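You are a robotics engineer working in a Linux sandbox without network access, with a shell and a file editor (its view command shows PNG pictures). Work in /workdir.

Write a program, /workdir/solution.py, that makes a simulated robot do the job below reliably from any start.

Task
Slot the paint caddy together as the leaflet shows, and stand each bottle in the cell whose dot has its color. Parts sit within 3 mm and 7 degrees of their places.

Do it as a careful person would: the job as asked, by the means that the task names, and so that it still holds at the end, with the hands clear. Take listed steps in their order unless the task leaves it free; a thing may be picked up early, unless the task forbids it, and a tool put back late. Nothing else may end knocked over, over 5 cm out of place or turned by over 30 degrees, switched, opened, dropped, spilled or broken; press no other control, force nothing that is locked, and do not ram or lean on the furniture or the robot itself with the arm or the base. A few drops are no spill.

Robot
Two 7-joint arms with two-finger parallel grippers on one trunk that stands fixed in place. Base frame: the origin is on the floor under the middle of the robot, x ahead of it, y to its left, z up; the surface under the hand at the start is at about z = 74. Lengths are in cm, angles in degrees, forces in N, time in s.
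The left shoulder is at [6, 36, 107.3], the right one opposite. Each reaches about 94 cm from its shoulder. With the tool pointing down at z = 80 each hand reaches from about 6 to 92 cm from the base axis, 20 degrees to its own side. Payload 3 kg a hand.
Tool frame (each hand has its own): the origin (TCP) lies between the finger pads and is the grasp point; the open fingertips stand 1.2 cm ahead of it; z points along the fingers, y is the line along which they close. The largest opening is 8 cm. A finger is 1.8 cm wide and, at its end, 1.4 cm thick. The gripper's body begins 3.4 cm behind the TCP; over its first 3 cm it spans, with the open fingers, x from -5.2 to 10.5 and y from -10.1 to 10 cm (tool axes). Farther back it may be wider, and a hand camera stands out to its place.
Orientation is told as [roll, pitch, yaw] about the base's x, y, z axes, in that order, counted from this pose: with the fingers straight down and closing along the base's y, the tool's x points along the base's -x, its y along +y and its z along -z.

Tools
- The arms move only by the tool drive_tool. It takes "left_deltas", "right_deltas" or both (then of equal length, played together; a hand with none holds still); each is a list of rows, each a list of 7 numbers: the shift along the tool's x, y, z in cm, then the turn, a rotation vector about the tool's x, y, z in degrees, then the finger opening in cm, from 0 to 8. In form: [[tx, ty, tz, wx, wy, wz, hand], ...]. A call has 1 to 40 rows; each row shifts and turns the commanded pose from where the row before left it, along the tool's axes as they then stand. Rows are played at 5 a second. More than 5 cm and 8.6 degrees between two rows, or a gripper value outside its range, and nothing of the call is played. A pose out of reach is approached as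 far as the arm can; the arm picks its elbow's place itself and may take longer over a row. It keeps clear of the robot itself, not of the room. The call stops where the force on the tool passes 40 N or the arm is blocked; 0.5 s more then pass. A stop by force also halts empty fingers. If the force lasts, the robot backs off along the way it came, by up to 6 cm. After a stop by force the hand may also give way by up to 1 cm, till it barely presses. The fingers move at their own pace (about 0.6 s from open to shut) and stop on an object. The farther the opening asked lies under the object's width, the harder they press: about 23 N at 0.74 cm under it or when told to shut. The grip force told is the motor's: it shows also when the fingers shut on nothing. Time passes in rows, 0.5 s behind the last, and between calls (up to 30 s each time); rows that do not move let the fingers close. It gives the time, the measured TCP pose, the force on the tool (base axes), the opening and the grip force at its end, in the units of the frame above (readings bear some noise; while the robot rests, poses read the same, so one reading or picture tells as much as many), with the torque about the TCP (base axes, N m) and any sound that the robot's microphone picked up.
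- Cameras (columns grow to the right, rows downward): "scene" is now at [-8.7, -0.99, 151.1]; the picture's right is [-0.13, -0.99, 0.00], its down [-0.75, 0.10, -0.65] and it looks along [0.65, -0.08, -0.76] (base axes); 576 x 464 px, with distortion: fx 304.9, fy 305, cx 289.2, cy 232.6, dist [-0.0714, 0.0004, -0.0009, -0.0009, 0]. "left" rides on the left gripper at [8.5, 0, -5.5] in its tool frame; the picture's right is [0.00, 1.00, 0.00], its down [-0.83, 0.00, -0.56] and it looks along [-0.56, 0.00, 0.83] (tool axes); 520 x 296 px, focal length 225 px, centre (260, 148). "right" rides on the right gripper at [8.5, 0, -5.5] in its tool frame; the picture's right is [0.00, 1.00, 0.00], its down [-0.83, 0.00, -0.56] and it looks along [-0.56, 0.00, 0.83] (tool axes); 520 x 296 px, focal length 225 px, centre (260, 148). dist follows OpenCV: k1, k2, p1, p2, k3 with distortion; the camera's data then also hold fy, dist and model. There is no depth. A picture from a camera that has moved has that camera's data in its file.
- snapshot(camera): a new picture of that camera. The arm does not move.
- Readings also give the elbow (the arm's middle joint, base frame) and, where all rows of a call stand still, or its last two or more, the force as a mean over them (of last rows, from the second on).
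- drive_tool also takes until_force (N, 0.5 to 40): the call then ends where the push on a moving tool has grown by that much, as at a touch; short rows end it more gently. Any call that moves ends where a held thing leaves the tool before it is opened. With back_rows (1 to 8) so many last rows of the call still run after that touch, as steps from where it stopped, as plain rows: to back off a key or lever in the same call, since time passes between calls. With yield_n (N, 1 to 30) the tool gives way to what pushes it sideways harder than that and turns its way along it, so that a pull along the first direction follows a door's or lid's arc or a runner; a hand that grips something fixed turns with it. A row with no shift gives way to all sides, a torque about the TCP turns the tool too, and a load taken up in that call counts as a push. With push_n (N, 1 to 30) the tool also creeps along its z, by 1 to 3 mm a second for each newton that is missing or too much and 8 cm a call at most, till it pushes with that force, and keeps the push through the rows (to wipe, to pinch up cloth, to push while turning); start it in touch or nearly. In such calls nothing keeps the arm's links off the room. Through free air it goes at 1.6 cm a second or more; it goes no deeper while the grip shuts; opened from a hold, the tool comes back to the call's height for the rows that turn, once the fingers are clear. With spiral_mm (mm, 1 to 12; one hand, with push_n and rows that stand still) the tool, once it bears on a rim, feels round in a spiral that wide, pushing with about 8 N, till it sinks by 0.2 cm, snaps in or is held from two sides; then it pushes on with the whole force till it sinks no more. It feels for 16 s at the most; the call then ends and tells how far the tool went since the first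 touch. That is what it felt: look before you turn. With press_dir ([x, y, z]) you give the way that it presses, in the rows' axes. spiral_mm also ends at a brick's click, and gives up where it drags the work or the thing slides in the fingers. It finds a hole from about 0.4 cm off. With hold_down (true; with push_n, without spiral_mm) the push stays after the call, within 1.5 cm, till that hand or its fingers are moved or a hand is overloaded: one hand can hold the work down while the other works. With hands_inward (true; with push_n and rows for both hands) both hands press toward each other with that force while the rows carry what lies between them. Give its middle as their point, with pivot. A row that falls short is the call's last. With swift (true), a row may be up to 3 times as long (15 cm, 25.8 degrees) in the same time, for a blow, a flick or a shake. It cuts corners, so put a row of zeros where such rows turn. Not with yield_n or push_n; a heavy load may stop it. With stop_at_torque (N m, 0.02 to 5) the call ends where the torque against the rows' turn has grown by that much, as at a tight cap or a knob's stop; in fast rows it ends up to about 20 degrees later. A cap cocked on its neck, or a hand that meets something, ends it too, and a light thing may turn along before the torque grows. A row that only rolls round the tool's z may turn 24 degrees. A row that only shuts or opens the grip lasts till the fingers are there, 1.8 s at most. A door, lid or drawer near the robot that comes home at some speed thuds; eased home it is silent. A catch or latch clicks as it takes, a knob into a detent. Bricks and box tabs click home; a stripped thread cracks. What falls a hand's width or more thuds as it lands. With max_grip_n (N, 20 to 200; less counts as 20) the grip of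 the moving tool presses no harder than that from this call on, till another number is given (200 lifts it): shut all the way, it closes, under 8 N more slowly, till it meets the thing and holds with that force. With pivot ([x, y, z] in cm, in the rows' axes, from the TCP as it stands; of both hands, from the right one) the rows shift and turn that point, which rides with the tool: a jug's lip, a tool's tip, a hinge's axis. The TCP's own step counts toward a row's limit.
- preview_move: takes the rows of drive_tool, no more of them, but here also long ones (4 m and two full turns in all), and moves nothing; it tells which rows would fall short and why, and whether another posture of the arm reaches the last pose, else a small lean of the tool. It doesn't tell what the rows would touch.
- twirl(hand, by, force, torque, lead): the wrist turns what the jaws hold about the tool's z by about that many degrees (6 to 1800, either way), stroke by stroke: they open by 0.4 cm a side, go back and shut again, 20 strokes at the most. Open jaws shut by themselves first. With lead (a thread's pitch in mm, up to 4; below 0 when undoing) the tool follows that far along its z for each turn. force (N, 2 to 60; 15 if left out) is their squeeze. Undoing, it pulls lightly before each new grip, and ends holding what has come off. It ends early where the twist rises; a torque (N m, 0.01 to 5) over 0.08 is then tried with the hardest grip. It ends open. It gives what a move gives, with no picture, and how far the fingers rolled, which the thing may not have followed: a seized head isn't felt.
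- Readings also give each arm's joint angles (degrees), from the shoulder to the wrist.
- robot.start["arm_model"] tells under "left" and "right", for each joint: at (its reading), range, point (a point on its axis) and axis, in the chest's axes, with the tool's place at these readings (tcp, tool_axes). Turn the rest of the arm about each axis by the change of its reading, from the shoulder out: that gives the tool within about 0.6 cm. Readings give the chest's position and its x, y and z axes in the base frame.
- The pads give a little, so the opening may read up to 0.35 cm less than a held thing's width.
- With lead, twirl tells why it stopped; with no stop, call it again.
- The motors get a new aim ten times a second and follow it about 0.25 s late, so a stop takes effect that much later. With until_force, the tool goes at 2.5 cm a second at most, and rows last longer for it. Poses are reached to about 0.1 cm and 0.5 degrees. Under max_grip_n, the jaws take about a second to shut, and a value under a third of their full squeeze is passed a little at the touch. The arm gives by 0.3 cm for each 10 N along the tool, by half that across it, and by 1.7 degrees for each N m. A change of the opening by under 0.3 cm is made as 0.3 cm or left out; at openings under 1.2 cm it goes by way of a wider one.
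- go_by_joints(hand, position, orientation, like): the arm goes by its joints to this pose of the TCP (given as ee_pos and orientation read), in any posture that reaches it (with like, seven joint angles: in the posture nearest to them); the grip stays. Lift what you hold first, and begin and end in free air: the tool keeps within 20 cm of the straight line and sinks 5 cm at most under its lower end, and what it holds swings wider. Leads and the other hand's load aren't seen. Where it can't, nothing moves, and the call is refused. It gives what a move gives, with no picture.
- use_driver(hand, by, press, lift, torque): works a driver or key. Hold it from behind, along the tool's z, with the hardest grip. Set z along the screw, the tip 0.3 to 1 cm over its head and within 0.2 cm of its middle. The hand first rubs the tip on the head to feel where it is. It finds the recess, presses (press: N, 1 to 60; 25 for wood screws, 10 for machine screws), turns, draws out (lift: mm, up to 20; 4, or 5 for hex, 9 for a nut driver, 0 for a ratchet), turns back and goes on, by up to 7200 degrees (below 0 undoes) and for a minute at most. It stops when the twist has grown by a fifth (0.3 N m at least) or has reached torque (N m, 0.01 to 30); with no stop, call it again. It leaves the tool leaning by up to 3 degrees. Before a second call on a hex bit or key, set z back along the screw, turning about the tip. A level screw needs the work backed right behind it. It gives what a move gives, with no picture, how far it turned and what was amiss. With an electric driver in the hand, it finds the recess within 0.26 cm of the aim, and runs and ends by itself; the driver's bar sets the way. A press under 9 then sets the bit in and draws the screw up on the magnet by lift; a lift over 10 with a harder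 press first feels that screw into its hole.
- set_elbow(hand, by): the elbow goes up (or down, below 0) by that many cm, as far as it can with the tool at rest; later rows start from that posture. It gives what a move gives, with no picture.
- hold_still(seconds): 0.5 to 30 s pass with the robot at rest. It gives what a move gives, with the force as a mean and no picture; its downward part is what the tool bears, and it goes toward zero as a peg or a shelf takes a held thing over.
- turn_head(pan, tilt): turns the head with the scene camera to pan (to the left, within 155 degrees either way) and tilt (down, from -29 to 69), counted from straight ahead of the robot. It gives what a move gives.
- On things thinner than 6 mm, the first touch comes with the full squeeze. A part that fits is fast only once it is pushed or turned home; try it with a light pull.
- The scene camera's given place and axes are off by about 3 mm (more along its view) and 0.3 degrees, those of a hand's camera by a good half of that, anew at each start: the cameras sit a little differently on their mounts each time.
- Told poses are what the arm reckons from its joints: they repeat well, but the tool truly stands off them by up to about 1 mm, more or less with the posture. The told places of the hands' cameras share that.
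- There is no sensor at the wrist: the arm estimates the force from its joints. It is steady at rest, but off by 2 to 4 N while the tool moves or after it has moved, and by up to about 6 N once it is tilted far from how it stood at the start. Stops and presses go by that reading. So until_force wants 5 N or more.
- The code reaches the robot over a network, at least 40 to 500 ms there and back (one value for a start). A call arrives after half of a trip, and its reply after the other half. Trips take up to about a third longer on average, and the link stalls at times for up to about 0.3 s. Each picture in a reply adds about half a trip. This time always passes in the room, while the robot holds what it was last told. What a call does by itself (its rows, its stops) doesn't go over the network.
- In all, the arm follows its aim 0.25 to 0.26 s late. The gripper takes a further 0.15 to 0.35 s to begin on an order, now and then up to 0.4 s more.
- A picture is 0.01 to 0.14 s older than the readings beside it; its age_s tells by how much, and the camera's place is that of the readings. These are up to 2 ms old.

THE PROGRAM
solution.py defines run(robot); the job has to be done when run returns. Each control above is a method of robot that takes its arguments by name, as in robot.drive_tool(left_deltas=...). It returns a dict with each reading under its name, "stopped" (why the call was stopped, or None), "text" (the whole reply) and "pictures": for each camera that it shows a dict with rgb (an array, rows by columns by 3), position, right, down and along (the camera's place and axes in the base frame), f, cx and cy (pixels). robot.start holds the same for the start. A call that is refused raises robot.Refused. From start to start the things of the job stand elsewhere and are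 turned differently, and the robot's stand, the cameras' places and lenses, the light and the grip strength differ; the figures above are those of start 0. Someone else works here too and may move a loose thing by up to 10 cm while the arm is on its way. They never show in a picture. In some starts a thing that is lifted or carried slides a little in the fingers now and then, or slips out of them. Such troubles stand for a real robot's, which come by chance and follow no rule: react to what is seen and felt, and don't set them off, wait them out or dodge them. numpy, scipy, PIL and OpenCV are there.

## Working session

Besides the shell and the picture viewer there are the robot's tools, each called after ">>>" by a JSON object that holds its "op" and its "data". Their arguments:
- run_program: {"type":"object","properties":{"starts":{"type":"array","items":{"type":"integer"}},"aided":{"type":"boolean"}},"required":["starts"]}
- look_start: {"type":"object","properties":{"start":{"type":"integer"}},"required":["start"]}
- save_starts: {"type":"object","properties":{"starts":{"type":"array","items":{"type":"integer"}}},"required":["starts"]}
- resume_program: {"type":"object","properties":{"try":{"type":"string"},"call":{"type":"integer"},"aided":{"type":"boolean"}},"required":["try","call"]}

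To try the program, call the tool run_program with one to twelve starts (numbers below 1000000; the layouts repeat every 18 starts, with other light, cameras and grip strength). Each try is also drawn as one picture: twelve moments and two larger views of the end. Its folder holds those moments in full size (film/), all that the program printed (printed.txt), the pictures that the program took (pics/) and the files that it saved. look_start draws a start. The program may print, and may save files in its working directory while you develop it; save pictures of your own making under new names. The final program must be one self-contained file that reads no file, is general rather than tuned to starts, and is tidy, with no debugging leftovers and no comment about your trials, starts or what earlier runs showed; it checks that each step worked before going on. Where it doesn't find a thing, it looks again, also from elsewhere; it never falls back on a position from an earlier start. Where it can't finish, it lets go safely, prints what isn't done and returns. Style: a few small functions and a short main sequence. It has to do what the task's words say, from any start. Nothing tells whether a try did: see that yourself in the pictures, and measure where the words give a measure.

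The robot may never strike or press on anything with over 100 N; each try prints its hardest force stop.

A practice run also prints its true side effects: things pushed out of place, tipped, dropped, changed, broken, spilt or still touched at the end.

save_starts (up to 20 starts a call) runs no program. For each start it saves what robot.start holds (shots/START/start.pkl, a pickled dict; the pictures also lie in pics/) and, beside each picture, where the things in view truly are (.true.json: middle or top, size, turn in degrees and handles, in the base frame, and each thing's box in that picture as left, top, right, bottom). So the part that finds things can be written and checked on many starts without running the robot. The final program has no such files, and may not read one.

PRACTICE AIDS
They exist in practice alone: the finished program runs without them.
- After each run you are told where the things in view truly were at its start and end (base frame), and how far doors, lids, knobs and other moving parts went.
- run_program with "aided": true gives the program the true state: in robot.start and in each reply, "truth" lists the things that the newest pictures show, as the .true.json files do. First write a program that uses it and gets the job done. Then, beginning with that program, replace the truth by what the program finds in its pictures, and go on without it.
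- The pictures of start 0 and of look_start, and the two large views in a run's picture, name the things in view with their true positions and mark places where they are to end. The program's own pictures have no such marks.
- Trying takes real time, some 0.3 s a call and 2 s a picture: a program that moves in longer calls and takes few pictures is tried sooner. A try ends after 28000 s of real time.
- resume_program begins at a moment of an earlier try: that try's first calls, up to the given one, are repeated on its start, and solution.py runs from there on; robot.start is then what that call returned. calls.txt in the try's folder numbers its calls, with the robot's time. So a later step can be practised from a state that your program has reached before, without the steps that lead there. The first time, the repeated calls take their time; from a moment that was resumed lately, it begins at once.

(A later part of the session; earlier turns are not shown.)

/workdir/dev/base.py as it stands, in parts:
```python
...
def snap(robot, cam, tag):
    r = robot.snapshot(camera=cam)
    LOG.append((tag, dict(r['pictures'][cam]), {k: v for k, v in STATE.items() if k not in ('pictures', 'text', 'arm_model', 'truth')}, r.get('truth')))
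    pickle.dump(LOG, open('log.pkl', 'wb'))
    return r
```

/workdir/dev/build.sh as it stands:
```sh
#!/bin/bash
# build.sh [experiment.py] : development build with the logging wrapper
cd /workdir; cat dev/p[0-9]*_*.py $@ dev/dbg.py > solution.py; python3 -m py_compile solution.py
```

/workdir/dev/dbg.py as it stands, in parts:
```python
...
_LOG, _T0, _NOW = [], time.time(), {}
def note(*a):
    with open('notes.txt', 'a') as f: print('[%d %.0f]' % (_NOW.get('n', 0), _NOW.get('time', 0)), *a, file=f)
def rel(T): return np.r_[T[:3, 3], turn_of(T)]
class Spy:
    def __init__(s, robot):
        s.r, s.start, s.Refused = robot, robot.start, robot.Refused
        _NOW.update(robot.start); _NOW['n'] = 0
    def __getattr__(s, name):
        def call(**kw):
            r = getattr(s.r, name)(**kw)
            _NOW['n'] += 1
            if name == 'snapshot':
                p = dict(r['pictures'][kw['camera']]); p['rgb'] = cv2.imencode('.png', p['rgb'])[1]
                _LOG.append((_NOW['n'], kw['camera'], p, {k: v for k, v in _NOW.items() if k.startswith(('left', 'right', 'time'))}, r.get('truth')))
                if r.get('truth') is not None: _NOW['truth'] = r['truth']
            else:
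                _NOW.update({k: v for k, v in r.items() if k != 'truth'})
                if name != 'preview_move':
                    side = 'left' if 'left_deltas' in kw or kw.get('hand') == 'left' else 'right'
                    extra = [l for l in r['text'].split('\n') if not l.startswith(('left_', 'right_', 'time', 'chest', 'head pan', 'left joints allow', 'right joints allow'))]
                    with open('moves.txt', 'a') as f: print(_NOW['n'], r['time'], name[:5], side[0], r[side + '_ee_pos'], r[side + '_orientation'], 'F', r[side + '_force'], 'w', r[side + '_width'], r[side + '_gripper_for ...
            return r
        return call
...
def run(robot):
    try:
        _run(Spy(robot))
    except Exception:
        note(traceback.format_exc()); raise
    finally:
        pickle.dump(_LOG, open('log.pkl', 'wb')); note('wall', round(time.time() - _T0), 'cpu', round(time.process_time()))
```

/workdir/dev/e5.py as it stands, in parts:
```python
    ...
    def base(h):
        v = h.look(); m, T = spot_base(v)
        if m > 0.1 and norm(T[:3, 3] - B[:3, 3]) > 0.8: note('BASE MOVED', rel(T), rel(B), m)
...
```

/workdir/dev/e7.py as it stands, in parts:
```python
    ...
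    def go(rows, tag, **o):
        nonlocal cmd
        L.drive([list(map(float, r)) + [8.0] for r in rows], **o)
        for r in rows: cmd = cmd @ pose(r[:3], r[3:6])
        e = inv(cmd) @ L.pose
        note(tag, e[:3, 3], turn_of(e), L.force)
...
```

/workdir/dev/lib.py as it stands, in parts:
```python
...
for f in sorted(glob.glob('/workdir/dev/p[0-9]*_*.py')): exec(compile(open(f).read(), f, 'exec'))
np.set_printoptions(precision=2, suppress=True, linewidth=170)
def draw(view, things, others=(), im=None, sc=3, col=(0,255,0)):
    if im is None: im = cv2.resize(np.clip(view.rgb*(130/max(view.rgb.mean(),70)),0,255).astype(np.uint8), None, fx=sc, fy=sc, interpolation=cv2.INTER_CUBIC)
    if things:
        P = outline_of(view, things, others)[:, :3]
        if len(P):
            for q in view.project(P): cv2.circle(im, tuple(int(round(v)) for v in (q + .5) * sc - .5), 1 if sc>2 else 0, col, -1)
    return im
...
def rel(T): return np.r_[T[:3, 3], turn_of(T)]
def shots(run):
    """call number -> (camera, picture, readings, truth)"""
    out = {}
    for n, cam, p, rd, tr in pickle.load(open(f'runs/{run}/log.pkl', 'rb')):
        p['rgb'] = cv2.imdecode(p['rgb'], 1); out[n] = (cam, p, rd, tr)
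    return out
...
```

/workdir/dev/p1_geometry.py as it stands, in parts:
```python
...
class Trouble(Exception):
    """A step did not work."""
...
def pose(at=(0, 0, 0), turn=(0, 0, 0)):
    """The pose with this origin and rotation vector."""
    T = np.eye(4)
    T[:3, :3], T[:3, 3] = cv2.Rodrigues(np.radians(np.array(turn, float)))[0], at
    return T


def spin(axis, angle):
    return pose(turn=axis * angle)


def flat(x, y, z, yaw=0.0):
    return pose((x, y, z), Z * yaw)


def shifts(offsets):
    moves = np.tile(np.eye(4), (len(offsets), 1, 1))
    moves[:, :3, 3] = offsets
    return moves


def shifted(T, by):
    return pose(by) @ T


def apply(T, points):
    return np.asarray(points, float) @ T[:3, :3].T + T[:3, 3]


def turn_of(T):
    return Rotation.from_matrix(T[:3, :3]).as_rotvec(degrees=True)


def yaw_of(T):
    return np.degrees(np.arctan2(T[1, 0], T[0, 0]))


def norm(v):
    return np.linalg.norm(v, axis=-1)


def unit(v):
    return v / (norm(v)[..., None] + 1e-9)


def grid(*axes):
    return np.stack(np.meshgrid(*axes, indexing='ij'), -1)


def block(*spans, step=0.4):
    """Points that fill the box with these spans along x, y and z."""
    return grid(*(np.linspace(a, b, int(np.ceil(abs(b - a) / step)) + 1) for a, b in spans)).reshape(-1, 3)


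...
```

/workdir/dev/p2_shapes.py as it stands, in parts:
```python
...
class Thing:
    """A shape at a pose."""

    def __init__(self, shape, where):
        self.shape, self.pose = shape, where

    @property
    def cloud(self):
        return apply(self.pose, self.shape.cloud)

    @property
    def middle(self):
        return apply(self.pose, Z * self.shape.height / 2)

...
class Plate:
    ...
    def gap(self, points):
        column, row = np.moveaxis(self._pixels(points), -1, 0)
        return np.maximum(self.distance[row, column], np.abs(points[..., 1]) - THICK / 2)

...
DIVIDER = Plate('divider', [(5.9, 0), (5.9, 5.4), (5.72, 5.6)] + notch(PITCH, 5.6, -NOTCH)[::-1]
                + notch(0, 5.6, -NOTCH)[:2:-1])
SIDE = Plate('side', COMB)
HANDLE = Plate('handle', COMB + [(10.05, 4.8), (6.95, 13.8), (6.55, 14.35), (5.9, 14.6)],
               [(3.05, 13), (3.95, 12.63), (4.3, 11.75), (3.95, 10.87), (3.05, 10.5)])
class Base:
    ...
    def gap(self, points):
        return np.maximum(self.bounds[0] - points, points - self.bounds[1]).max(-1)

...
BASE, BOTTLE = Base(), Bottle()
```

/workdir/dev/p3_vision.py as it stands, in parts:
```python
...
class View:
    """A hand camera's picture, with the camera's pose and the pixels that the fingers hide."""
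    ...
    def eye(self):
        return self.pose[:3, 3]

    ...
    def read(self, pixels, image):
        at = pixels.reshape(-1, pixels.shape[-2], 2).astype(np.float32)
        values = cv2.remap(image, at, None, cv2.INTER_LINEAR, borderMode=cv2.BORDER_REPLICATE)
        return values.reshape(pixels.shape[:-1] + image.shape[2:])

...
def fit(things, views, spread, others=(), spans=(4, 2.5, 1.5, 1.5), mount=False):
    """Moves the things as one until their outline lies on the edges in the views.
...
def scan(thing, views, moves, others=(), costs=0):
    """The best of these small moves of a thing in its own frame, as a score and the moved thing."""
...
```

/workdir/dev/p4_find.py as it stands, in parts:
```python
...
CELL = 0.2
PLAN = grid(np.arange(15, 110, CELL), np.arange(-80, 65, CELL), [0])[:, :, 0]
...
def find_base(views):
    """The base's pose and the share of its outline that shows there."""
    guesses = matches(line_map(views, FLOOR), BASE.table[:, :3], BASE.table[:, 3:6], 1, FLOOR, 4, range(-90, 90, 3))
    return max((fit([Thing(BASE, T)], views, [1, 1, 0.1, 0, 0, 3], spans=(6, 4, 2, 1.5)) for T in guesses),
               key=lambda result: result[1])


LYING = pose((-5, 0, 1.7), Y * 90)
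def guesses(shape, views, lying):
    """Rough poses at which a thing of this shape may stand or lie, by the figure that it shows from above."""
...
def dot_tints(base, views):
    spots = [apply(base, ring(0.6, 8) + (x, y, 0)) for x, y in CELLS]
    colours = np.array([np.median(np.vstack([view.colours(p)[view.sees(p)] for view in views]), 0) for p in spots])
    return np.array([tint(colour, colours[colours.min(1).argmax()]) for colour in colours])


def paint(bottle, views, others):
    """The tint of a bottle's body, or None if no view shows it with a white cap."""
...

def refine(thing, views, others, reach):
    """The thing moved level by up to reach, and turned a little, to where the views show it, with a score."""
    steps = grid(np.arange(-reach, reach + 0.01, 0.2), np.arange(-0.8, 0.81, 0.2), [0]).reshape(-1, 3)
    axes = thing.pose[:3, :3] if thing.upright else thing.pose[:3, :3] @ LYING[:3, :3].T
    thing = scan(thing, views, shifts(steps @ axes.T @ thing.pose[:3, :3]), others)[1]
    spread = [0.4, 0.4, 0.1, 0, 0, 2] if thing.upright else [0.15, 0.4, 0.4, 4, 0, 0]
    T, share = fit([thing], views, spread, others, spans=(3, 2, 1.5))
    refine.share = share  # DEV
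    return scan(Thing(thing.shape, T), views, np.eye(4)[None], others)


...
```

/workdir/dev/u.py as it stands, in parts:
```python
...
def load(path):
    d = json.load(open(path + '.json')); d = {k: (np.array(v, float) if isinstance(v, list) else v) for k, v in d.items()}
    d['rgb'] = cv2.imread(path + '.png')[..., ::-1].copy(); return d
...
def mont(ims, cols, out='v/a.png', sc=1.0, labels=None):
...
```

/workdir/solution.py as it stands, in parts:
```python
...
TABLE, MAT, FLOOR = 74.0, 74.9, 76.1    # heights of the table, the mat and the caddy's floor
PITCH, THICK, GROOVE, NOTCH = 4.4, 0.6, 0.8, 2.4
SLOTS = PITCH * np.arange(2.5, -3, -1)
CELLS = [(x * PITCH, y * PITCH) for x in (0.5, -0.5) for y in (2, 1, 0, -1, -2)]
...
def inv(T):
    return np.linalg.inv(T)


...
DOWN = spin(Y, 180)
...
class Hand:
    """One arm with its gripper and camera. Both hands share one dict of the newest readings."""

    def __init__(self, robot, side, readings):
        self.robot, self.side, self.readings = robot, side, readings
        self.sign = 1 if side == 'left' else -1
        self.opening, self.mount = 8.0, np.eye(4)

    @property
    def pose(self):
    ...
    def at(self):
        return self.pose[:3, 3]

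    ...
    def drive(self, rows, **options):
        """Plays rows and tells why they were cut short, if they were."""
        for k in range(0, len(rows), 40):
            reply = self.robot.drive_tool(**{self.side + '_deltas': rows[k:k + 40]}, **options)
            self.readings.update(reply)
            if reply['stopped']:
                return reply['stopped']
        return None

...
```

```bash
cd /workdir; python3 - <<'E'
s=open('dev/p4_find.py').read()
s=s[:s.index('def refine(')]
s+='''def seek(thing, views, others, reach):
    """The thing moved level, by up to reach along its x, to where the views show it best, with the score."""
    steps = grid(np.arange(-reach, reach + 0.01, 0.3), np.arange(-0.9, 0.91, 0.3), [0]).reshape(-1, 3)
    return scan(thing, views, shifts(steps if thing.upright else steps @ LYING[:3, :3]), others)


def refine(thing, views, others):
    """How surely the views show a thing near this pose, and the thing where they show it."""
    thing = seek(thing, views, others, 0.9)[1]
    spread = [0.4, 0.4, 0.1, 0, 0, 2] if thing.upright else [0.15, 0.4, 0.4, 4, 0, 0]
    T, share = fit([thing], views, spread, others, spans=(3, 2, 1.5))
    score, thing = scan(Thing(thing.shape, T), views, np.eye(4)[None], others)
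    refine.last = (round(score, 2), round(share, 2))  # DEV
    return min(score, share), thing


def overlap(thing, others):
    """Whether a thing reaches into any of the others."""
    return any(other.shape.gap(apply(inv(other.pose), thing.cloud[::3])).min() < -0.15
               for other in others if norm(other.middle - thing.middle) < 26)


def find(shape, count, views, known, lying=False):
    """Up to so many things of this shape, other than the known ones."""
    rough = [seek(Thing(shape, T), views, (), 0.9 if shape is BOTTLE else 3) for T in guesses(shape, views, lying)]
    tried, found = [], []
    for _, thing in sorted(rough, key=lambda result: -result[0]):
        fresh = all(norm(thing.middle - place) > 0.7 for place, _, _ in tried)
        if len(tried) < count + 14 and fresh and not overlap(thing, known):
            tried.append((thing.middle, *refine(thing, views, known)))
    for _, sure, thing in sorted(tried, key=lambda result: -result[1]):
        if len(found) < count and sure > (0.5 if lying else 0.33 if shape is BOTTLE else 0.4) and not overlap(thing, known + found):
            found.append(thing)
    note('find', shape.name, lying, len(found), 'of', count, np.array(sorted((t[1] for t in tried), reverse=True)[:count + 2]))  # DEV
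    return found
'''
open('dev/p4_find.py','w').write(s)
E
cat > dev/p5_hand.py <<'E'


# ---------------------------------------------------------------- the hands

def shell(*spans, step):
    """Points on the faces of a box."""
    points = block(*spans, step=step)
    return points[np.any(np.isclose(points[..., None], np.array(spans)), (1, 2))]


BODY = np.vstack([shell(*box, step=0.7) for box in (
    ((-1.8, 1.8), (-10, 10), (-6, -3.4)), ((-3, 3), (-10, 10), (-10, -6)), ((-5.2, -2.8), (-1.6, 1.6), (-8.3, -4.2)),
    ((3, 8), (-1.5, 1.5), (-10, -6.4)), ((7.6, 11), (-2.2, 2.2), (-8.3, -4.8)), ((-6, 6), (-6, 6), (-14, -11)))])
JAW = np.vstack([shell(*box, step=0.4) for box in (
    ((-0.9, 0.9), (0, 1.4), (-0.6, 1.2)), ((-1, 1), (0.5, 2.1), (-2, -0.6)), ((-1.2, 1.2), (0.5, 2.8), (-3.4, -2)))])


def hand_cloud(opening):
    return np.vstack([BODY] + [(JAW + Y * opening / 2) * (1, sign, 1) for sign in (1, -1)])


class Relief:
    """A map of how high some things reach, widened and raised by each of three margins."""

    def __init__(self, things, ground=MAT):
        heights = np.full(PLAN.shape[:2], ground, np.float32)
        for cloud in (thing.cloud for thing in things):
            np.maximum.at(heights, self.cells(cloud), cloud[:, 2])
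        discs = {m: cv2.getStructuringElement(cv2.MORPH_ELLIPSE, (2 * round(m / CELL) + 1,) * 2) for m in (0.2, 0.6, 1.6)}
        self.maps = {margin: cv2.dilate(heights, disc) + margin for margin, disc in discs.items()}

    @staticmethod
    def cells(points):
        return tuple(np.clip((points[:, :2] - PLAN[0, 0, :2]) / CELL + 0.5, 0, np.subtract(PLAN.shape[:2], 1)).astype(int).T)

    def lift(self, points, margin):
        """How far the points have to rise to keep that margin."""
        return (self.maps[margin][self.cells(points)] - points[:, 2]).max()

    def crowding(self, points):
        """A cost for coming near the things; infinite for touching them."""
        if self.lift(points, 0.2) > 0:
            return np.inf
        return 2 * np.clip(self.lift(points, 0.6), 0, 1) + 0.5 * np.clip(self.lift(points, 1.6), 0, 1)


class Hand:
    """One arm with its gripper and camera."""

    def __init__(self, robot, side):
        self.robot, self.side, self.sign = robot, side, 1 if side == 'left' else -1
        self.reply, self.opening, self.mount = robot.start, 8.0, np.eye(4)
        self.pose, self.load = self.measured, None
        joint = self.reply['arm_model'][side]['point'][0]
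        self.shoulder = self.reply['chest position'] + joint @ np.array(self.reply['chest axes'])

    @property
    def measured(self):
        T = np.eye(4)
        T[:3, :3] = Rotation.from_euler('xyz', self.reply[self.side + '_orientation'], degrees=True).as_matrix()
        return shifted(T @ DOWN, self.reply[self.side + '_ee_pos'])

    @property
    def width(self):
        return self.reply[self.side + '_width']

    @property
    def held(self):
        return Thing(self.load.shape, self.pose @ self.load.pose)

    def angles(self, T):
        """A tool pose's tilt as a rotation vector, its yaw, and the yaw in the middle of the wrist's range."""
        tilt = unit(np.cross(T[:3, 2], Z)) * np.degrees(np.arccos(np.clip(-T[2, 2], -1, 1)))
        way = T[:3, 3] - self.shoulder
        middle = np.degrees(np.arctan2(way[1], way[0])) - 45 * self.sign
        return tilt, middle + (yaw_of(pose(turn=-tilt) @ T @ DOWN) - middle + 180) % 360 - 180, middle

    def effort(self, T):
        """A cost for reaching a tool pose and rising from it; infinite out of reach."""
        arms = T[:3, 3] - 21 * T[:3, 2] + np.outer((0, 10), Z) - self.shoulder
        stretch = np.hypot(arms @ T[:3, 2], norm(np.cross(arms, T[:3, 2])) - 8.8).max()
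        _, yaw, middle = self.angles(T)
        if stretch > 71.5 or abs(yaw - middle) > 148:
            return np.inf
        return max(stretch - 66, 0) ** 2 / 8 + stretch / 50 + ((yaw - middle) / 150) ** 2

    def drive(self, rows, **options):
        """Plays rows and tells why they were cut short, if they were."""
        for k in range(0, len(rows), 40):
            part = [[float(v) for v in (*row, self.opening)] for row in rows[k:k + 40]]
            self.reply = self.robot.drive_tool(**{self.side + '_deltas': part}, **options)
            if self.reply['stopped']:
                self.pose = self.measured
                break
        if self.load and self.width < 0.15:
            name, self.load = self.load.shape.name, None
            raise Trouble(f'the {name} slipped out of the fingers')
        return self.reply['stopped']

    def move(self, *goals, step=4.0, until_force=None):
        """Goes straight from goal to goal. With until_force, tells whether a touch ended the move."""
        rows = []
        for goal in goals:
            shift, turn = goal[:3, 3] - self.pose[:3, 3], turn_of(inv(self.pose) @ goal)
            count = int(np.ceil(max(norm(shift) / step, norm(turn) / 8, 1e-3)))
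            rows += [np.r_[shift @ (self.pose @ pose(turn=turn * k / count))[:3, :3], turn] / count for k in range(count)]
            self.pose = goal
        if until_force:
            return bool(self.drive(rows, until_force=until_force))
        if self.drive(rows + [np.zeros(6)] * 2):
            raise Trouble(f'the {self.side} hand was stopped on its way')
        return False

    def travel(self, goal, relief):
        """Goes up, across and down to a goal, clear of what the relief holds."""
        a, b = (np.r_[T[:3, 3], np.hstack(self.angles(T)[:2])] for T in (self.pose, goal))
        count = int(max(norm((b - a)[:2]) / 3, norm((b - a)[3:]) / 7)) + 2
        path = [pose(s[:3], s[3:6]) @ spin(Z, s[6]) @ DOWN for s in np.linspace(a, b, count)]
        points = np.vstack([hand_cloud(max(self.opening, self.width))] + ([self.load.cloud] if self.load else []))
        level = max(T[2, 3] + relief.lift(apply(T, points), 1.6) for T in path)
        heights = np.linspace(max(level, a[2]), max(level, b[2]), count)
        self.move(*(shifted(T, Z * (z - T[2, 3])) for T, z in zip(path, heights)), goal)

    def grip(self, opening):
        self.opening = opening
        self.drive([np.zeros(6)])

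    def look(self):
        view = View(self.robot.snapshot(camera=self.side)['pictures'][self.side], self.mount, self.width)
        self.pose = view.tool
        return view
E
cat > dev/p6_bench.py <<'E'


# ---------------------------------------------------------------- what is known of the table

def tool(x, y, z, yaw=0.0, pitch=0.0):
    return flat(x, y, z, yaw) @ spin(Y, pitch) @ DOWN


class Bench:
    """The caddy as far as it is built, the parts that are still loose, and the two hands."""

    def __init__(self, robot):
        self.hands = Hand(robot, 'left'), Hand(robot, 'right')
        self.base, self.dots, self.area = None, None, None
        self.loose, self.filled = [], []
        self.seats = ([Thing(DIVIDER, flat(0, y, -GROOVE)) for y in SLOTS[::-1]]
                      + [Thing(SIDE, flat(x, 0, 0, 90)) for x in (PITCH, -PITCH)] + [Thing(HANDLE, flat(0, 0, 0, 90))]
                      + [Thing(BOTTLE, flat(x, y, 0)) for x, y in CELLS])

    @property
    def caddy(self):
        return [Thing(BASE, self.base)] + [Thing(seat.shape, self.base @ seat.pose) for seat in self.filled]

    def things(self, *but):
        return [thing for thing in self.caddy + self.loose if thing not in but]

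    def open_seats(self, shape=None):
        return [seat for seat in self.seats if seat not in self.filled and shape in (None, seat.shape)]

    def relief(self, *but):
        """The heights of all else; while nothing is known, as high as the finished caddy."""
        return Relief(self.things(*but)) if self.loose or self.filled else Relief([], FLOOR + HANDLE.height)

    def park(self, hand):
        goal = tool(38, 42 * hand.sign, 110)
        if norm(hand.pose[:3, 3] - goal[:3, 3]) > 1:
            hand.travel(goal, self.relief())

    def call(self, hand, goal):
        """Brings a hand to a goal, with the other one out of the way."""
        self.park(self.hands[hand is self.hands[0]])
        hand.travel(goal, self.relief())

    def look_from(self, hand, x, y, z, yaw=0.0, pitch=0.0):
        """A view from a place told from the base's middle, or from as near to it as the arm comes."""
        goal = tool(self.base[0, 3] + x, self.base[1, 3] + y, z, yaw, pitch)
        for _ in range(20):
            if hand.effort(goal) > 3:
                goal = shifted(goal, 2 * unit((hand.shoulder - goal[:3, 3]) * (1, 1, 0)))
        self.call(hand, goal)
        return hand.look()

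    def locate(self):
        """Finds the base from high up, and on it how each camera sits on its hand."""
        for x in (46, 58, 36):
            for hand in self.hands:
                hand.travel(tool(x, 24 * hand.sign, 112), self.relief())
            self.base, share = find_base([hand.look() for hand in self.hands])
            note('base', rel(self.base), share)  # DEV
            if share > 0.5:
                break
        else:
            raise Trouble('the base was not found')
        for hand in self.hands[::-1]:
            views = [self.look_from(hand, -6, 0, 96, yaw) for yaw in (70 * hand.sign, -80 * hand.sign, 0)]
            level = flat(*self.base[:2, 3], FLOOR, yaw_of(self.base))
            self.base, share = fit([Thing(BASE, level)], views, [1, 1, 0, 0, 0, 3], spans=(6, 4, 2.5, 1.5, 1.5), mount=True)
            if share < 0.5:
                raise Trouble('the base was not seen clearly')
            hand.mount, self.dots = inv(views[0].told) @ views[0].pose, dot_tints(self.base, views)
            note('mount', rel(hand.mount), 'base', rel(self.base), share)  # DEV

    def survey(self, shift=0.0):
        """Looks over the table and finds the parts that are not yet in their seats."""
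        left, right = self.hands
        self.loose = []
        views = [self.look_from(hand, x + shift, y - shift, z, yaw, pitch) for hand, x, y, z, yaw, pitch in (
            (left, -4, 2, 100, 0, -10), (left, 0, 24, 100, 75, 0), (left, -4, 27, 100, 0, 0), (left, 0, 32, 100, -80, 0),
            (right, -12, 0, 104, 0, 10), (right, -12, -22, 104, 0, 10), (right, 4, -24, 104, 0, 0),
            (right, 4, -42, 104, 0, 0), (right, -10, -42, 104, 0, 10))]
        for shape, lying in ((HANDLE, False), (DIVIDER, False), (SIDE, False), (BOTTLE, False), (BOTTLE, True)):
            missing = len(self.open_seats(shape)) - sum(thing.shape is shape for thing in self.loose)
            if missing:
                self.loose += find(shape, missing, views, self.things(), lying)
        self.match_paints(views)
        if self.area is None:
            feet = np.vstack([thing.cloud for thing in self.things() if thing.upright and thing.pose[2, 3] > MAT - 0.4])
            self.area = cv2.convexHull(feet[:, :2].astype(np.float32))

    def match_paints(self, views):
        """Gives each loose bottle the open cell whose dot is most like its paint."""
        tints = {thing: paint(thing, views, self.things(thing)) for thing in self.loose if thing.shape is BOTTLE}
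        bottles, seats = [thing for thing in tints if tints[thing] is not None], self.open_seats(BOTTLE)
        if bottles:
            dots = self.dots[[self.seats[-len(CELLS):].index(seat) for seat in seats]]
            unlike = norm(np.array([tints[bottle][:4] for bottle in bottles])[:, None] - dots)
            for i, j in zip(*linear_sum_assignment(unlike ** 2)):
                bottles[i].seat = seats[j]
            note('paints', [(self.seats.index(b.seat) - 9, *(b.middle - self.base[:3, 3])[:2].round().astype(int).tolist()) for b in bottles], unlike[linear_sum_assignment(unlike ** 2)])  # DEV

    def follow_caddy(self, view, others):
        """Corrects the caddy's pose by a close view."""
        self.base = flat(*self.base[:2, 3], FLOOR, yaw_of(self.base))
        T, share = fit(self.caddy, [view], [0.4, 0.4, 0.12, 0.15, 0.15, 1], others)
        note('  caddy', rel(inv(self.base) @ T), '%.2f n %d' % (share, fit.n))  # DEV
        if share < 0.3:
            raise Trouble('the caddy is not where it was')
        self.base = T
E
cat > dev/p7_steps.py <<'E'


# ---------------------------------------------------------------- planning a grip

def openings(shape):
    """The finger openings for coming to a thing and for letting it go."""
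    return (4.4, 3.0) if shape is BOTTLE else (2.6, 1.6)


def grips(shape):
    """The ways to hold an upright thing, each as a cost and the tool's pose in the thing's frame."""
    spots = {BOTTLE: [0], DIVIDER: [0, 2.2, -2.2], SIDE: [0, 4.4, -4.4, 8.8, -8.8], HANDLE: [0, 4.5, -4.5]}[shape]
    depth = 0.6 if shape is BOTTLE else 0.8
    return [(abs(x) / 5 + (tilt / 20) ** 2, pose((x, 0, shape.height - depth), Y * tilt) @ DOWN)
            for x in spots for tilt in range(-48, 49, 12)]


def alike(shape, T):
    """The poses in which an upright thing looks the same."""
    return [T @ spin(Z, yaw) for yaw in range(0, 360, 30 if shape is BOTTLE else 180)]


def plan(bench, thing, grips, starts, goals):
    """The cheapest way to take a thing from one of the starts to one of the goals.

    Grips, starts and goals come with costs. Gives the sum, the hand, the grip, the start and the goal."""
    movable = [other for other in bench.loose if other.shape is BOTTLE and other.upright and other is not thing]
    fixed, bottles = Relief(bench.things(thing, *movable), min(MAT, thing.cloud[:, 2].min())), Relief(movable, TABLE - 2)

    def cheapest(hand, grip, poses, cloud):
        best = np.inf, None
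        for cost, T in sorted(((cost + hand.effort(T @ grip), T) for cost, T in poses), key=lambda p: p[0]):
            if cost >= best[0]:
                break
            points = apply(T @ grip, cloud)
            cost += fixed.crowding(points) + (8 if bottles.lift(points, 0.6) > 0 else bottles.crowding(points))
            best = min(best, (cost, T), key=lambda p: p[0])
        return best

    best, clouds = (np.inf,), [hand_cloud(opening) for opening in openings(thing.shape)]
    for cost, grip in sorted(grips, key=lambda g: g[0]):
        if cost < best[0] and thing.shape.gap(apply(grip, BODY)).min() > 0.4:
            for hand in bench.hands:
                (a, start), (b, goal) = (cheapest(hand, grip, *pair) for pair in zip((starts, goals), clouds))
                best = min(best, (cost + a + b, hand, grip, start, goal), key=lambda p: p[0])
    if best[0] == np.inf:
        raise Trouble(f'no hand can bring the {thing.shape.name} there')
    return best


def plan_upright(bench, thing, goals):
    top = pose(Z * thing.shape.height)
    leans = (0,) if thing.shape is BOTTLE else (0, 4, -4, 7, -7, 10, -10)
    starts = [(abs(lean), T @ top @ spin(X, lean) @ inv(top)) for T in alike(thing.shape, thing.pose) for lean in leans]
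    return plan(bench, thing, grips(thing.shape), starts, goals)


def in_the_way(bench, thing, tools):
    """The loose bottles that a hand would touch at these poses."""
    points = np.vstack([apply(T, hand_cloud(opening)) for T, opening in zip(tools, openings(thing.shape))])
    return [other for other in bench.loose if other.shape is BOTTLE and other.upright and other is not thing
            and Relief([other], TABLE - 2).lift(points, 0.6) > 0]


# ---------------------------------------------------------------- taking and setting

def take(bench, hand, thing, grip, start):
    """Looks at a thing from close by, grips it and lifts it a little."""
    others, turn = bench.things(thing), inv(thing.pose) @ start
    hand.opening = openings(thing.shape)[0]
    bench.call(hand, shifted(start @ grip, Z * 5))
    sure, seen = refine(thing, [hand.look()], others)
    note(' take', thing.shape.name, rel(inv(thing.pose) @ seen.pose), refine.last, true_error(seen))  # DEV
    if sure < 0.25:
        raise Trouble(f'the {thing.shape.name} is not where it was')
    thing.pose = seen.pose
    goal = thing.pose @ turn @ grip
    hand.move(shifted(goal, Z * 3))
    if hand.move(goal, step=0.5, until_force=10):
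        raise Trouble(f'the hand met something on its way to the {thing.shape.name}')
    hand.grip(0)
    if abs(hand.width - (2.3 if thing.shape is BOTTLE else 0.5)) > 0.3:
        raise Trouble(f'the fingers did not close on the {thing.shape.name}')
    bench.loose.remove(thing)
    hand.load = hand.taken = Thing(thing.shape, inv(grip))
    view = hand.look()
    if np.allclose(turn[2, 2], 1):
        T, share = fit([hand.held], [view], [0.2, 0.08, 0.08, 0.3, 0.3, 0.3], others)
        hand.load = hand.taken = Thing(thing.shape, inv(hand.pose) @ T)
        note('  grip', rel(grip @ hand.load.pose), '%.2f' % share, hand.width, true_error(hand.held))  # DEV
    hand.move(shifted(hand.pose, Z * 2), step=0.5)


def track(hand, view, others):
    """Finds how the held thing has slid or swung between the pads since it was taken."""
    shape, taken = hand.taken.shape, hand.pose @ hand.taken.pose
    changes = grid(np.arange(-0.16, 1.3, 0.08), np.arange(-6, 6.1, 1)).reshape(-1, 2)
    moves = [inv(taken) @ shifted(hand.pose @ spin(Y, swing) @ hand.taken.pose, -Z * slide) for slide, swing in changes]
    score, thing = scan(Thing(shape, taken), [view], np.array(moves), others, np.abs(changes) @ (0.02, 0.004))
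    T, share = fit([thing], [view], [0.03, 0.05, 0.08, 0.3, 0.7, 0.3], others, spans=(2.5, 1.5, 1.5))
    if share > 0.2:
        hand.load = Thing(shape, inv(hand.pose) @ T)
    note('  track', rel(inv(taken) @ T), '%.2f %.2f' % (score, share), true_error(hand.held))  # DEV


def observe(bench, hand):
    view = hand.look()
    bench.follow_caddy(view, bench.loose + [hand.held])
    track(hand, view, bench.things())


def let_go(hand, by=4.0):
    shape, hand.load = hand.load.shape, None
    hand.grip(hand.width + 0.2 + (0.5 if shape is BOTTLE else 0.9))
    hand.move(shifted(hand.pose, Z * by), step=1.5)


def insert(bench, hand, seat, goal):
    """Brings the held thing over its seat, lines it up by sight and lowers it in."""
    shape, goal = seat.shape, inv(bench.base) @ goal
    entry = (GROOVE if shape is DIVIDER else SIDE.height) + seat.pose[2, 3] - goal[2, 3]
    aside = X * np.sign(goal[0, 3]) * (shape is BOTTLE)

    def aim(offset):
        return bench.base @ shifted(goal, offset) @ inv(hand.load.pose)

    bench.call(hand, aim(aside + Z * (entry + 2.5)))
    observe(bench, hand)
    for dither in ((0, 0, 0), (0, 0, 0), (0, 0.07, 0), (0, -0.07, 0), (0.12, 0, 0), (-0.12, 0, 0)):
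        dither = np.multiply(dither, 1 if shape is DIVIDER else 2)
        hand.move(aim(Z * (entry + 0.8)), step=1)
        observe(bench, hand)
        hand.move(aim(dither + Z * (entry + 0.3)))
        touched = hand.move(aim(dither - Z * 0.35 * (goal[2, 3] < 0.1)), step=0.3, until_force=7)
        left = (inv(bench.base @ goal) @ hand.held.pose)[2, 3]
        note('  push', dither, touched, 'left %.2f' % left, hand.reply[hand.side + '_force'])  # DEV
        if left < (1.0 if shape is BOTTLE else 0.25):
            let_go(hand)
            bench.filled.append(seat)
            return
        hand.move(shifted(hand.pose, Z * (entry + 0.8 - left)), step=1)
        observe(bench, hand)
    raise Trouble(f'the {shape.name} does not go into its place')


def set_down(bench, hand, goal):
    """Stands or lays the held thing on the mat."""
    bench.call(hand, shifted(goal, Z * 3) @ inv(hand.load.pose))
    track(hand, hand.look(), bench.things())
    hand.move(shifted(goal, Z * 1) @ inv(hand.load.pose), step=1)
    hand.move(shifted(goal, Z * -0.5) @ inv(hand.load.pose), step=0.3, until_force=6)
    thing = hand.held
    let_go(hand)
    return thing


def free_spots(bench, thing, count):
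    """The roomiest places on the mat, away from the caddy."""
    spots = bench.base[:3, 3] + grid(np.arange(-14, 15, 2.0), np.r_[-40:-25:2.0, 26:41:2.0], [0]).reshape(-1, 3)
    taken = np.vstack([other.cloud[::7, :2] for other in bench.things(thing)])
    room = np.array([min(norm(taken - spot[:2]).min(), 3 * cv2.pointPolygonTest(bench.area, tuple(spot[:2]), True))
                     for spot in spots])
    return [(max(9 - room[k], 0), flat(*spots[k, :2], MAT)) for k in np.argsort(-room)[:count] if room[k] > 3.5]


def set_aside(bench, bottle):
    goals = [(cost + norm(spot[:2, 3] - bottle.pose[:2, 3]) / 30, T)
             for cost, spot in free_spots(bench, bottle, 8) for T in alike(BOTTLE, spot)]
    _, hand, grip, start, goal = plan_upright(bench, bottle, goals)
    note('aside', bottle.middle - bench.base[:3, 3], 'to', goal[:3, 3] - bench.base[:3, 3])  # DEV
    take(bench, hand, bottle, grip, start)
    bottle.pose = set_down(bench, hand, goal).pose
    bench.loose.append(bottle)


def seat_goals(bench, seat):
    drops = (0, 0.7, 1.4, 2.1) if seat.shape is BOTTLE else (0,)
    return [(drop, shifted(T, Z * drop)) for T in alike(seat.shape, bench.base @ seat.pose) for drop in drops]


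def advance(bench):
    """Does the next piece of the job."""
    seat = bench.open_seats()[0]
    parts = [thing for thing in bench.loose if thing.shape is seat.shape and (thing.shape is not BOTTLE or thing.seat)]
    if not parts:
        raise Trouble(f'a {seat.shape.name} was not found')
    thing = min(parts, key=lambda t: (not t.upright, t.middle[0] if seat.shape is DIVIDER else norm(t.middle - bench.base[:3, 3])))
    seat = thing.seat or seat
    if not thing.upright:
        raise SystemExit
    cost, hand, grip, start, goal = plan_upright(bench, thing, seat_goals(bench, seat))
    note('seat', bench.seats.index(seat), hand.side, 'cost %.1f' % cost, 'grip', rel(grip @ DOWN), 'pick', np.hstack(hand.angles(start @ grip)[:2]), 'put', np.hstack(hand.angles(goal @ grip)[:2]), goal[2, 3].round(1))  # DEV
    blockers = in_the_way(bench, thing, (start @ grip, goal @ grip))
    if blockers:
        return set_aside(bench, blockers[0])
    take(bench, hand, thing, grip, start)
    insert(bench, hand, seat, goal)


def run(robot):
    bench = Bench(robot)
    bench.locate()
    bench.survey()
    while bench.open_seats():
        advance(bench)
E
python3 - <<'E'
s=open('/workdir/dev/p2_shapes.py').read()
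s=s.replace('''    """A shape at a pose."""

    def __init__(self, shape, where):
        self.shape, self.pose = shape, where
''','''    """A shape at a pose. A bottle's seat is the cell that has its colour."""

    def __init__(self, shape, where):
        self.shape, self.pose, self.seat = shape, where, None
''')
open('/workdir/dev/p2_shapes.py','w').write(s)
s=open('/workdir/dev/dbg.py').read()
s=s.replace("class Spy:",'''def true_error(thing):
    ts = [t for t in _NOW.get('truth') or [] if thing.shape.name in t['name']]
    if not ts: return ''
    t = min(ts, key=lambda t: norm(np.array(t['centre']) - thing.middle))
    d = thing.middle - t['centre']
    return 'err %s tilt %s' % (d, t['tilt']) if norm(d) < 3 else ''
class Spy:''').replace("    except Exception:\n        note(traceback.format_exc()); raise","    except BaseException:\n        note(traceback.format_exc()[-900:])")
open('/workdir/dev/dbg.py','w').write(s)
s=open('/workdir/dev/lib.py').read()
s=s.replace("np.set_printoptions","def note(*a): print(*a) if VERBOSE[0] else None\nVERBOSE=[1]\ndef true_error(t): return ''\nnp.set_printoptions",1)
open('/workdir/dev/lib.py','w').write(s)
E
dev/build.sh
```

```text
(no output)
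```

>>> {"op": "run_program", "data": {"starts": [9], "aided": true}}

```text
start 9: the program ran to its end; ended at 318 s after 170 calls; force stops 0; side effects: none; picture: runs/010_start9/film.png
truly, at the start (base frame, cm): short caddy divider middle [56.7, 13.5, 77.7], turned 0.0 degrees; short caddy divider middle [71.7, 13.5, 77.7], turned 0.0 degrees; short caddy divider middle [56.7, 18.0, 77.7], turned 0.0 degrees; short caddy divider middle [71.7, 18.0, 77.7], turned 0.0 degrees; short caddy divider middle [56.7, 22.5, 77.7], turned 0.0 degrees; short caddy divider middle [71.7, 22.5, 77.7], turned 0.0 degrees; long caddy side middle [64.9, 27.0, 77.3], turned 0.0 degrees; long caddy side middle [64.9, 31.5, 77.3], turned 0.0 degrees; caddy handle panel middle [77.4, -8.0, 82.2], turned -90.0 degrees; sealed red acrylic bottle middle [49.0, -35.1, 79.9], turned -65.0 degrees; sealed orange acrylic bottle middle [54.4, -24.0, 79.9], turned -86.0 degrees; sealed yellow acrylic bottle middle [58.2, -43.1, 79.9], turned -14.0 degrees; sealed green acrylic bottle middle [65.8, -51.0, 79.0], turned -114.0 degrees; sealed teal acrylic bottle middle [78.5, -32.3, 79.9], turned -168.0 degrees; sealed blue acrylic bottle middle [75.5, -25.8, 79.9], turned -29.0 degrees; sealed purple acrylic bottle middle [51.4, -15.6, 79.9], turned -28.0 degrees
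truly, at the end (base frame, cm): short caddy divider middle [64.4, -11.6, 78.3], turned -180.0 degrees; short caddy divider middle [64.4, 6.0, 78.3], turned 0.0 degrees; short caddy divider middle [64.4, -16.0, 78.3], turned -180.0 degrees; short caddy divider middle [64.4, -2.8, 78.3], turned 0.0 degrees; short caddy divider middle [64.4, -7.2, 78.3], turned 0.0 degrees; short caddy divider middle [64.5, 1.6, 78.3], turned 0.0 degrees; long caddy side middle [68.9, -4.9, 78.7], turned -90.0 degrees; long caddy side middle [63.2, 19.7, 78.7], turned -31.0 degrees; caddy handle panel middle [77.4, -8.0, 82.2], turned -90.0 degrees; sealed red acrylic bottle middle [49.0, -35.1, 79.9], turned -65.0 degrees; sealed orange acrylic bottle middle [54.4, -24.0, 79.9], turned -86.0 degrees; sealed yellow acrylic bottle middle [58.2, -43.1, 79.9], turned -14.0 degrees; sealed green acrylic bottle middle [65.8, -51.0, 79.0], turned -114.0 degrees; sealed teal acrylic bottle middle [78.5, -32.3, 79.9], turned -168.0 degrees; sealed blue acrylic bottle middle [75.5, -25.8, 79.9], turned -29.0 degrees; sealed purple acrylic bottle middle [51.4, -15.6, 79.9], turned -28.0 degrees
```

```bash
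cd /workdir; cut -c1-220 runs/010_start9/notes.txt; tail -3 runs/010_start9/moves.txt
```

```text
[4 4] base [64.49 -5.04 76.28  0.    0.   -0.19] 0.8346440241445913
[11 24] mount [ 0.01 -0.05  0.19 -0.01  0.02  0.01] base [64.45 -5.08 76.3   0.    0.   -0.25] 0.9713030988124448
[18 43] mount [ 0.17  0.02  0.15 -0.04 -0.08 -0.1 ] base [64.25 -4.93 76.3   0.    0.   -0.  ] 0.9489884003453792
[37 79] find handle False 1 of 1 [0.52 0.25 0.21]
[37 79] find divider False 6 of 6 [0.51 0.5  0.49 0.47 0.46 0.46 0.44 0.29]
[37 79] find side False 2 of 2 [0.59 0.54 0.42 0.41]
[37 79] find bottle False 10 of 10 [0.64 0.64 0.63 0.63 0.62 0.59 0.57 0.56 0.56 0.54 0.52 0.5 ]
[37 79] paints [(9, 14, -27), (2, -9, -32), (7, -6, -38), (0, 11, -21), (6, -10, -19), (4, 3, -22), (5, -15, -30), (1, -13, -11), (8, 1, -46), (3, -4, -17)] [0.23 0.27 0.23 0.1  0.14 0.16 0.06 0.15 0.18 0.04]
[37 79] seat 0 right cost 11.4 grip [ 0.   0.   4.8  0.  -0.   0. ] pick [  0.    -0.     0.   180.25] put [ 0.  0. -0. -0.] 75.5
[37 79] aside [  2.92 -22.16   3.55] to [  2.  -26.   -1.4]
[39 98]  take bottle [ 0.03  0.03 -0.07  0.    0.    0.  ] (np.float64(0.67), np.float64(0.51)) 
[43 103]   grip [ 0.04 -0.   -0.01  0.05 -0.14  0.  ] 0.50 2.51 
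[46 108]   track [ 0.65 -0.    0.13 -0.2  -3.99 -0.  ] 0.65 0.42 
[50 114] seat 0 right cost 3.9 grip [ 2.2  0.   4.8  0.  -0.   0. ] pick [  0.    -0.     0.   180.25] put [ 0.  0. -0. -0.] 75.5
[52 120]  take divider [ 0.27 -0.09 -0.01  0.   -0.   -0.48] (np.float64(0.54), np.float64(0.7)) err [ 0.09 -0.04  0.07] tilt 0
[56 124]   grip [-0.01  0.01 -0.07  0.09 -0.06 -0.09] 0.64 0.53 err [ 0.07 -0.01  0.08] tilt 0
[59 134]   caddy [ 0.25 -0.11  0.03  0.01  0.07 -0.28] 0.97 n 438
[59 134]   track [-0.    0.01 -0.02  0.01  0.06 -0.04] 0.57 0.68 err [ 0.12 -0.02  0.02] tilt 0
[61 136]   caddy [-0.   -0.01  0.03  0.01  0.08 -0.01] 0.96 n 381
[61 136]   track [-0.    0.01 -0.02  0.01  0.08 -0.1 ] 0.58 0.72 err [ 0.02 -0.05  0.04] tilt 0
[63 139]   push [0 0 0] True left 0.10 [0.6, -0.8, 0.2]
[65 142] seat 1 right cost 3.9 grip [ 2.2  0.   4.8  0.  -0.   0. ] pick [  0.    -0.     0.   180.39] put [ 0.01  0.08 -0.   -0.29] 75.5
[67 149]  take divider [ 0.28 -0.07  0.01  0.   -0.   -0.64] (np.float64(0.5), np.float64(0.63)) err [ 0.1  -0.04  0.05] tilt 0
[71 154]   grip [ 0.07  0.03  0.    0.26 -0.15 -0.14] 0.60 0.53 err [ 0.1  -0.    0.06] tilt 0
[74 163]   caddy [-0.    0.    0.01 -0.07  0.17  0.07] 0.88 n 690
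[74 163]   track [ 0.01  0.   -0.   -0.02 -0.07 -0.01] 0.59 0.71 err [ 0.1  -0.09  0.02] tilt 0
[76 165]   caddy [-0.   -0.    0.02 -0.08  0.12  0.02] 0.86 n 631
[76 165]   track [ 0.01  0.   -0.   -0.03 -0.07 -0.02] 0.56 0.68 err [ 0.03 -0.03  0.06] tilt 0
[78 169]   push [0 0 0] True left 0.11 [0.9, 0.8, -1.3]
[80 172] seat 2 left cost 3.6 grip [ 0.   0.   4.8  0.  -0.   0. ] pick [-0.    0.    0.    0.18] put [-0.08  0.12  0.   -0.21] 75.5
[83 182]  take divider [-0.01 -0.01  0.02  0.   -0.   -0.17] (np.float64(0.47), np.float64(0.64)) err [-0.18  0.04  0.1 ] tilt 0
[87 187]   grip [ 0.06  0.02 -0.04 -0.31 -0.31  0.08] 0.55 0.57 err [-0.17  0.09  0.09] tilt 0
[90 193]   caddy [-0.3   0.11  0.04  0.06  0.03  0.26] 0.85 n 970
[90 193]   track [-0.    0.    0.    0.04 -0.06  0.  ] 0.66 0.70 err [-0.22  0.11  0.02] tilt 0
[92 195]   caddy [ 0.02  0.    0.02  0.04  0.01 -0.03] 0.84 n 875
[92 195]   track [-0.01 -0.    0.01  0.05 -0.09 -0.05] 0.59 0.69 err [-0.21  0.07  0.08] tilt 0
[94 199]   push [0 0 0] True left 0.01 [1.0, 0.3, -2.0]
[96 202] seat 3 left cost 3.9 grip [ 0.   0.   4.8  0.  -0.   0. ] pick [-0.    0.    0.   -0.12] put [ 0.04  0.01 -0.    0.02] 75.5
[98 206]  take divider [-0.    0.   -0.01 -0.   -0.    0.04] (np.float64(0.5), np.float64(0.74)) err [-0.17  0.07  0.05] tilt 0
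[102 211]   grip [-0.03  0.02  0.02 -0.3  -0.25  0.13] 0.53 0.57 err [-0.19  0.11  0.06] tilt 0
[105 216]   caddy [-0.03 -0.01  0.04  0.11 -0.1   0.05] 0.87 n 956
[105 216]   track [ 0.01  0.01 -0.01  0.09 -0.04  0.03] 0.65 0.71 err [-0.21  0.03 -0.  ] tilt 0
[107 218]   caddy [-0.   -0.01  0.03  0.07 -0.04 -0.01] 0.87 n 839
[107 218]   track [ 0.01 -0.   -0.01 -0.01 -0.06 -0.01] 0.53 0.64 err [-0.21  0.11  0.05] tilt 0
[109 222]   push [0 0 0] False left -0.35 [-1.2, 2.9, 2.9]
[111 225] seat 4 left cost 3.7 grip [ 0.   0.   4.8  0.  -0.   0. ] pick [ 0.    0.   -0.   -0.12] put [ 0.07 -0.04  0.    0.06] 75.5
[113 229]  take divider [-0.02 -0.05  0.02  0.   -0.    0.07] (np.float64(0.48), np.float64(0.74)) err [-0.19  0.03  0.06] tilt 0
[117 234]   grip [ 0.07  0.01 -0.04 -0.35 -0.14  0.13] 0.54 0.57 err [-0.15  0.08  0.02] tilt 1
[120 239]   caddy [-0.    0.01  0.03  0.14 -0.03 -0.05] 0.88 n 845
[120 239]   track [ 0.    0.   -0.    0.03 -0.03  0.04] 0.65 0.78 err [-0.2   0.11  0.02] tilt 0
[122 241]   caddy [ 0.01 -0.03  0.03  0.11  0.05 -0.01] 0.86 n 707
[122 241]   track [ 0.    0.   -0.    0.04 -0.02 -0.01] 0.54 0.64 err [-0.13  0.06  0.04] tilt 0
[124 245]   push [0 0 0] True left -0.01 [0.2, 1.4, 0.6]
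[126 248] seat 5 left cost 3.3 grip [ 0.   0.   4.8  0.  -0.   0. ] pick [ 0.    0.   -0.   -0.11] put [ 0.11  0.05 -0.   -0.01] 75.6
[128 251]  take divider [-0.05  0.01  0.04  0.   -0.    0.05] (np.float64(0.49), np.float64(0.68)) err [-0.21  0.06  0.06] tilt 0
[132 256]   grip [ 0.01  0.03 -0.02 -0.03 -0.15  0.12] 0.57 0.57 err [-0.17  0.07  0.05] tilt 0
[135 260]   caddy [0.01 0.01 0.04 0.2  0.04 0.04] 0.83 n 712
[135 260]   track [ 0.01  0.01  0.    0.04 -0.06  0.06] 0.66 0.76 err [-0.17  0.06  0.03] tilt 0
[137 262]   caddy [-0.01 -0.01  0.04  0.15  0.05  0.03] 0.80 n 582
[137 262]   track [-0.02  0.02  0.01  0.15  0.06 -0.07] 0.47 0.59 err [-0.15  0.04  0.07] tilt 1
[139 266]   push [0 0 0] True left -0.02 [1.2, 1.6, -1.2]
[141 269] seat 6 left cost 5.0 grip [-8.8  0.   4.   0.  -0.   0. ] pick [-0.    0.    0.    0.01] put [  0.15   0.05  -0.   -89.94] 76.3
[143 272]  take side [-0.03 -0.02  0.07  0.    0.    0.04] (np.float64(0.62), np.float64(0.79)) err [-0.19  0.05  0.14] tilt 0
[147 277]   grip [ 0.07  0.02 -0.08 -0.04 -0.43 -0.09] 0.66 0.53 err [-0.11  0.02  0.08] tilt 0
[150 285]   caddy [ 0.07  0.03  0.03 -0.04  0.24 -0.14] 0.80 n 799
[150 285]   track [ 0.08  0.    0.16 -0.12 -1.02  0.1 ] 0.57 0.78 err [-0.13 -0.07  0.24] tilt 1
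[152 286]   caddy [ 0.   -0.02  0.1  -0.08  0.26  0.01] 0.78 n 682
[152 286]   track [-0.49 -0.   -0.98 -0.05  6.04  0.04] 0.48 0.72 err [-0.11  0.27 -0.9 ] tilt 1
[154 291]   push [0 0 0] True left 2.46 [1.0, 1.9, -2.6]
[156 293]   caddy [ 0.03  0.05  0.08 -0.09  0.19  0.14] 0.77 n 771
[156 293]   track [ 0.    0.02  0.   -0.12  0.    0.17] 0.46 0.62 err [-0.16  0.02  0.15] tilt 5
[158 295]   caddy [ 0.03  0.    0.08 -0.04  0.19  0.01] 0.81 n 715
[158 295]   track [ 0.01  0.01  0.01 -0.13 -0.12  0.15] 0.50 0.70 err [-0.08 -0.    0.07] tilt 1
[160 301]   push [0 0 0] True left 0.00 [0.3, 0.7, -0.4]
[162 304] seat 7 left cost 2.8 grip [ 0.  0.  4.  0. -0.  0.] pick [-0.    0.    0.    0.01] put [ -0.04   0.19   0.   -89.91] 76.4
[164 309]  take side [ 0.29 -0.04  0.01  0.   -0.    0.02] (np.float64(0.57), np.float64(0.76)) err [0.13 0.04 0.11] tilt 0
[168 314]   grip [-0.    0.04  0.01 -0.05  0.03  0.05] 0.70 0.53 err [0.14 0.08 0.14] tilt 0
[170 318] ench)
    ~~~~~~~^^^^^^^
  File "solution.py", line 950, in advance
    insert(bench, hand, seat, goal)
    ~~~~~~^^^^^^^^^^^^^^^^^^^^^^^^^
  File "solution.py", line 880, in insert
    bench.call(hand, aim(aside + Z * (entry + 2.5)))
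    ~~~~~~~~~~^^^^^^^^^^^^^^^^^^^^^^^^^^^^^^^^^^^^^^
  File "solution.py", line 687, in call
    hand.travel(goal, self.relief())
    ~~~~~~~~~~~^^^^^^^^^^^^^^^^^^^^^
  File "solution.py", line 636, in travel
    self.move(*(shifted(T, Z * (z - T[2, 3])) for T, z in zip(path, heights)), goal)
    ~~~~~~~~~^^^^^^^^^^^^^^^^^^^^^^^^^^^^^^^^^^^^^^^^^^^^^^^^^^^^^^^^^^^^^^^^^^^^^^^
  File "solution.py", line 624, in move
    if self.drive(rows + [np.zeros(6)] * 2):
       ~~~~~~~~~~^^^^^^^^^^^^^^^^^^^^^^^^^^
  File "solution.py", line 611, in drive
    raise Trouble(f'the {name} slipped out of the fingers')
<run_path>.Trouble: the side slipped out of the fingers

[170 318] wall 196 cpu 21
167 313.8 drive l [65.13, 31.49, 79.01] [0.3, -0.3, 0.1] F [1.2, 1.1, -1.7] w 0.53 32.7  
169 316.1 drive l [65.14, 31.46, 81.03] [0.3, -0.2, 0.1] F [0.5, 1.3, -3.1] w 0.57 31.7  
170 318.3 drive l [62.89, 14.41, 87.35] [0.1, 0.2, -42.0] F [1.0, 1.1, -1.6] w 0.0 22.9  stopped in row 9 (left hand): the held thing left the tool; the commanded pose is now the measured one
```

```bash
cd /workdir; cat > dev/t_track.py <<'E'
import sys; sys.path.insert(0,'dev')
from lib import *
S=shots('010_start9')
mR=pose((0.01,-0.05,0.19),(-0.01,0.02,0.01)); mL=pose((0.17,0.02,0.15),(-0.04,-0.08,-0.1))
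ims=[]
for n,m,shape,g in ((43,mR,BOTTLE,pose((0,0,9.4))@DOWN),(46,mR,BOTTLE,pose((0,0,9.4))@DOWN),(150,mL,SIDE,pose((-8.8,0,4))@DOWN),(152,mL,SIDE,pose((-8.8,0,4))@DOWN)):
    cam,p,rd,tr=S[n]; v=View(p,m,rd[cam+'_width'])
    t=Thing(shape,v.tool@inv(g))
    ims.append(draw(v,[t],sc=3)[:,400:1160])
mont(ims,2,sc=0.8)
E
python3 dev/t_track.py
```

```text
(no output)
```

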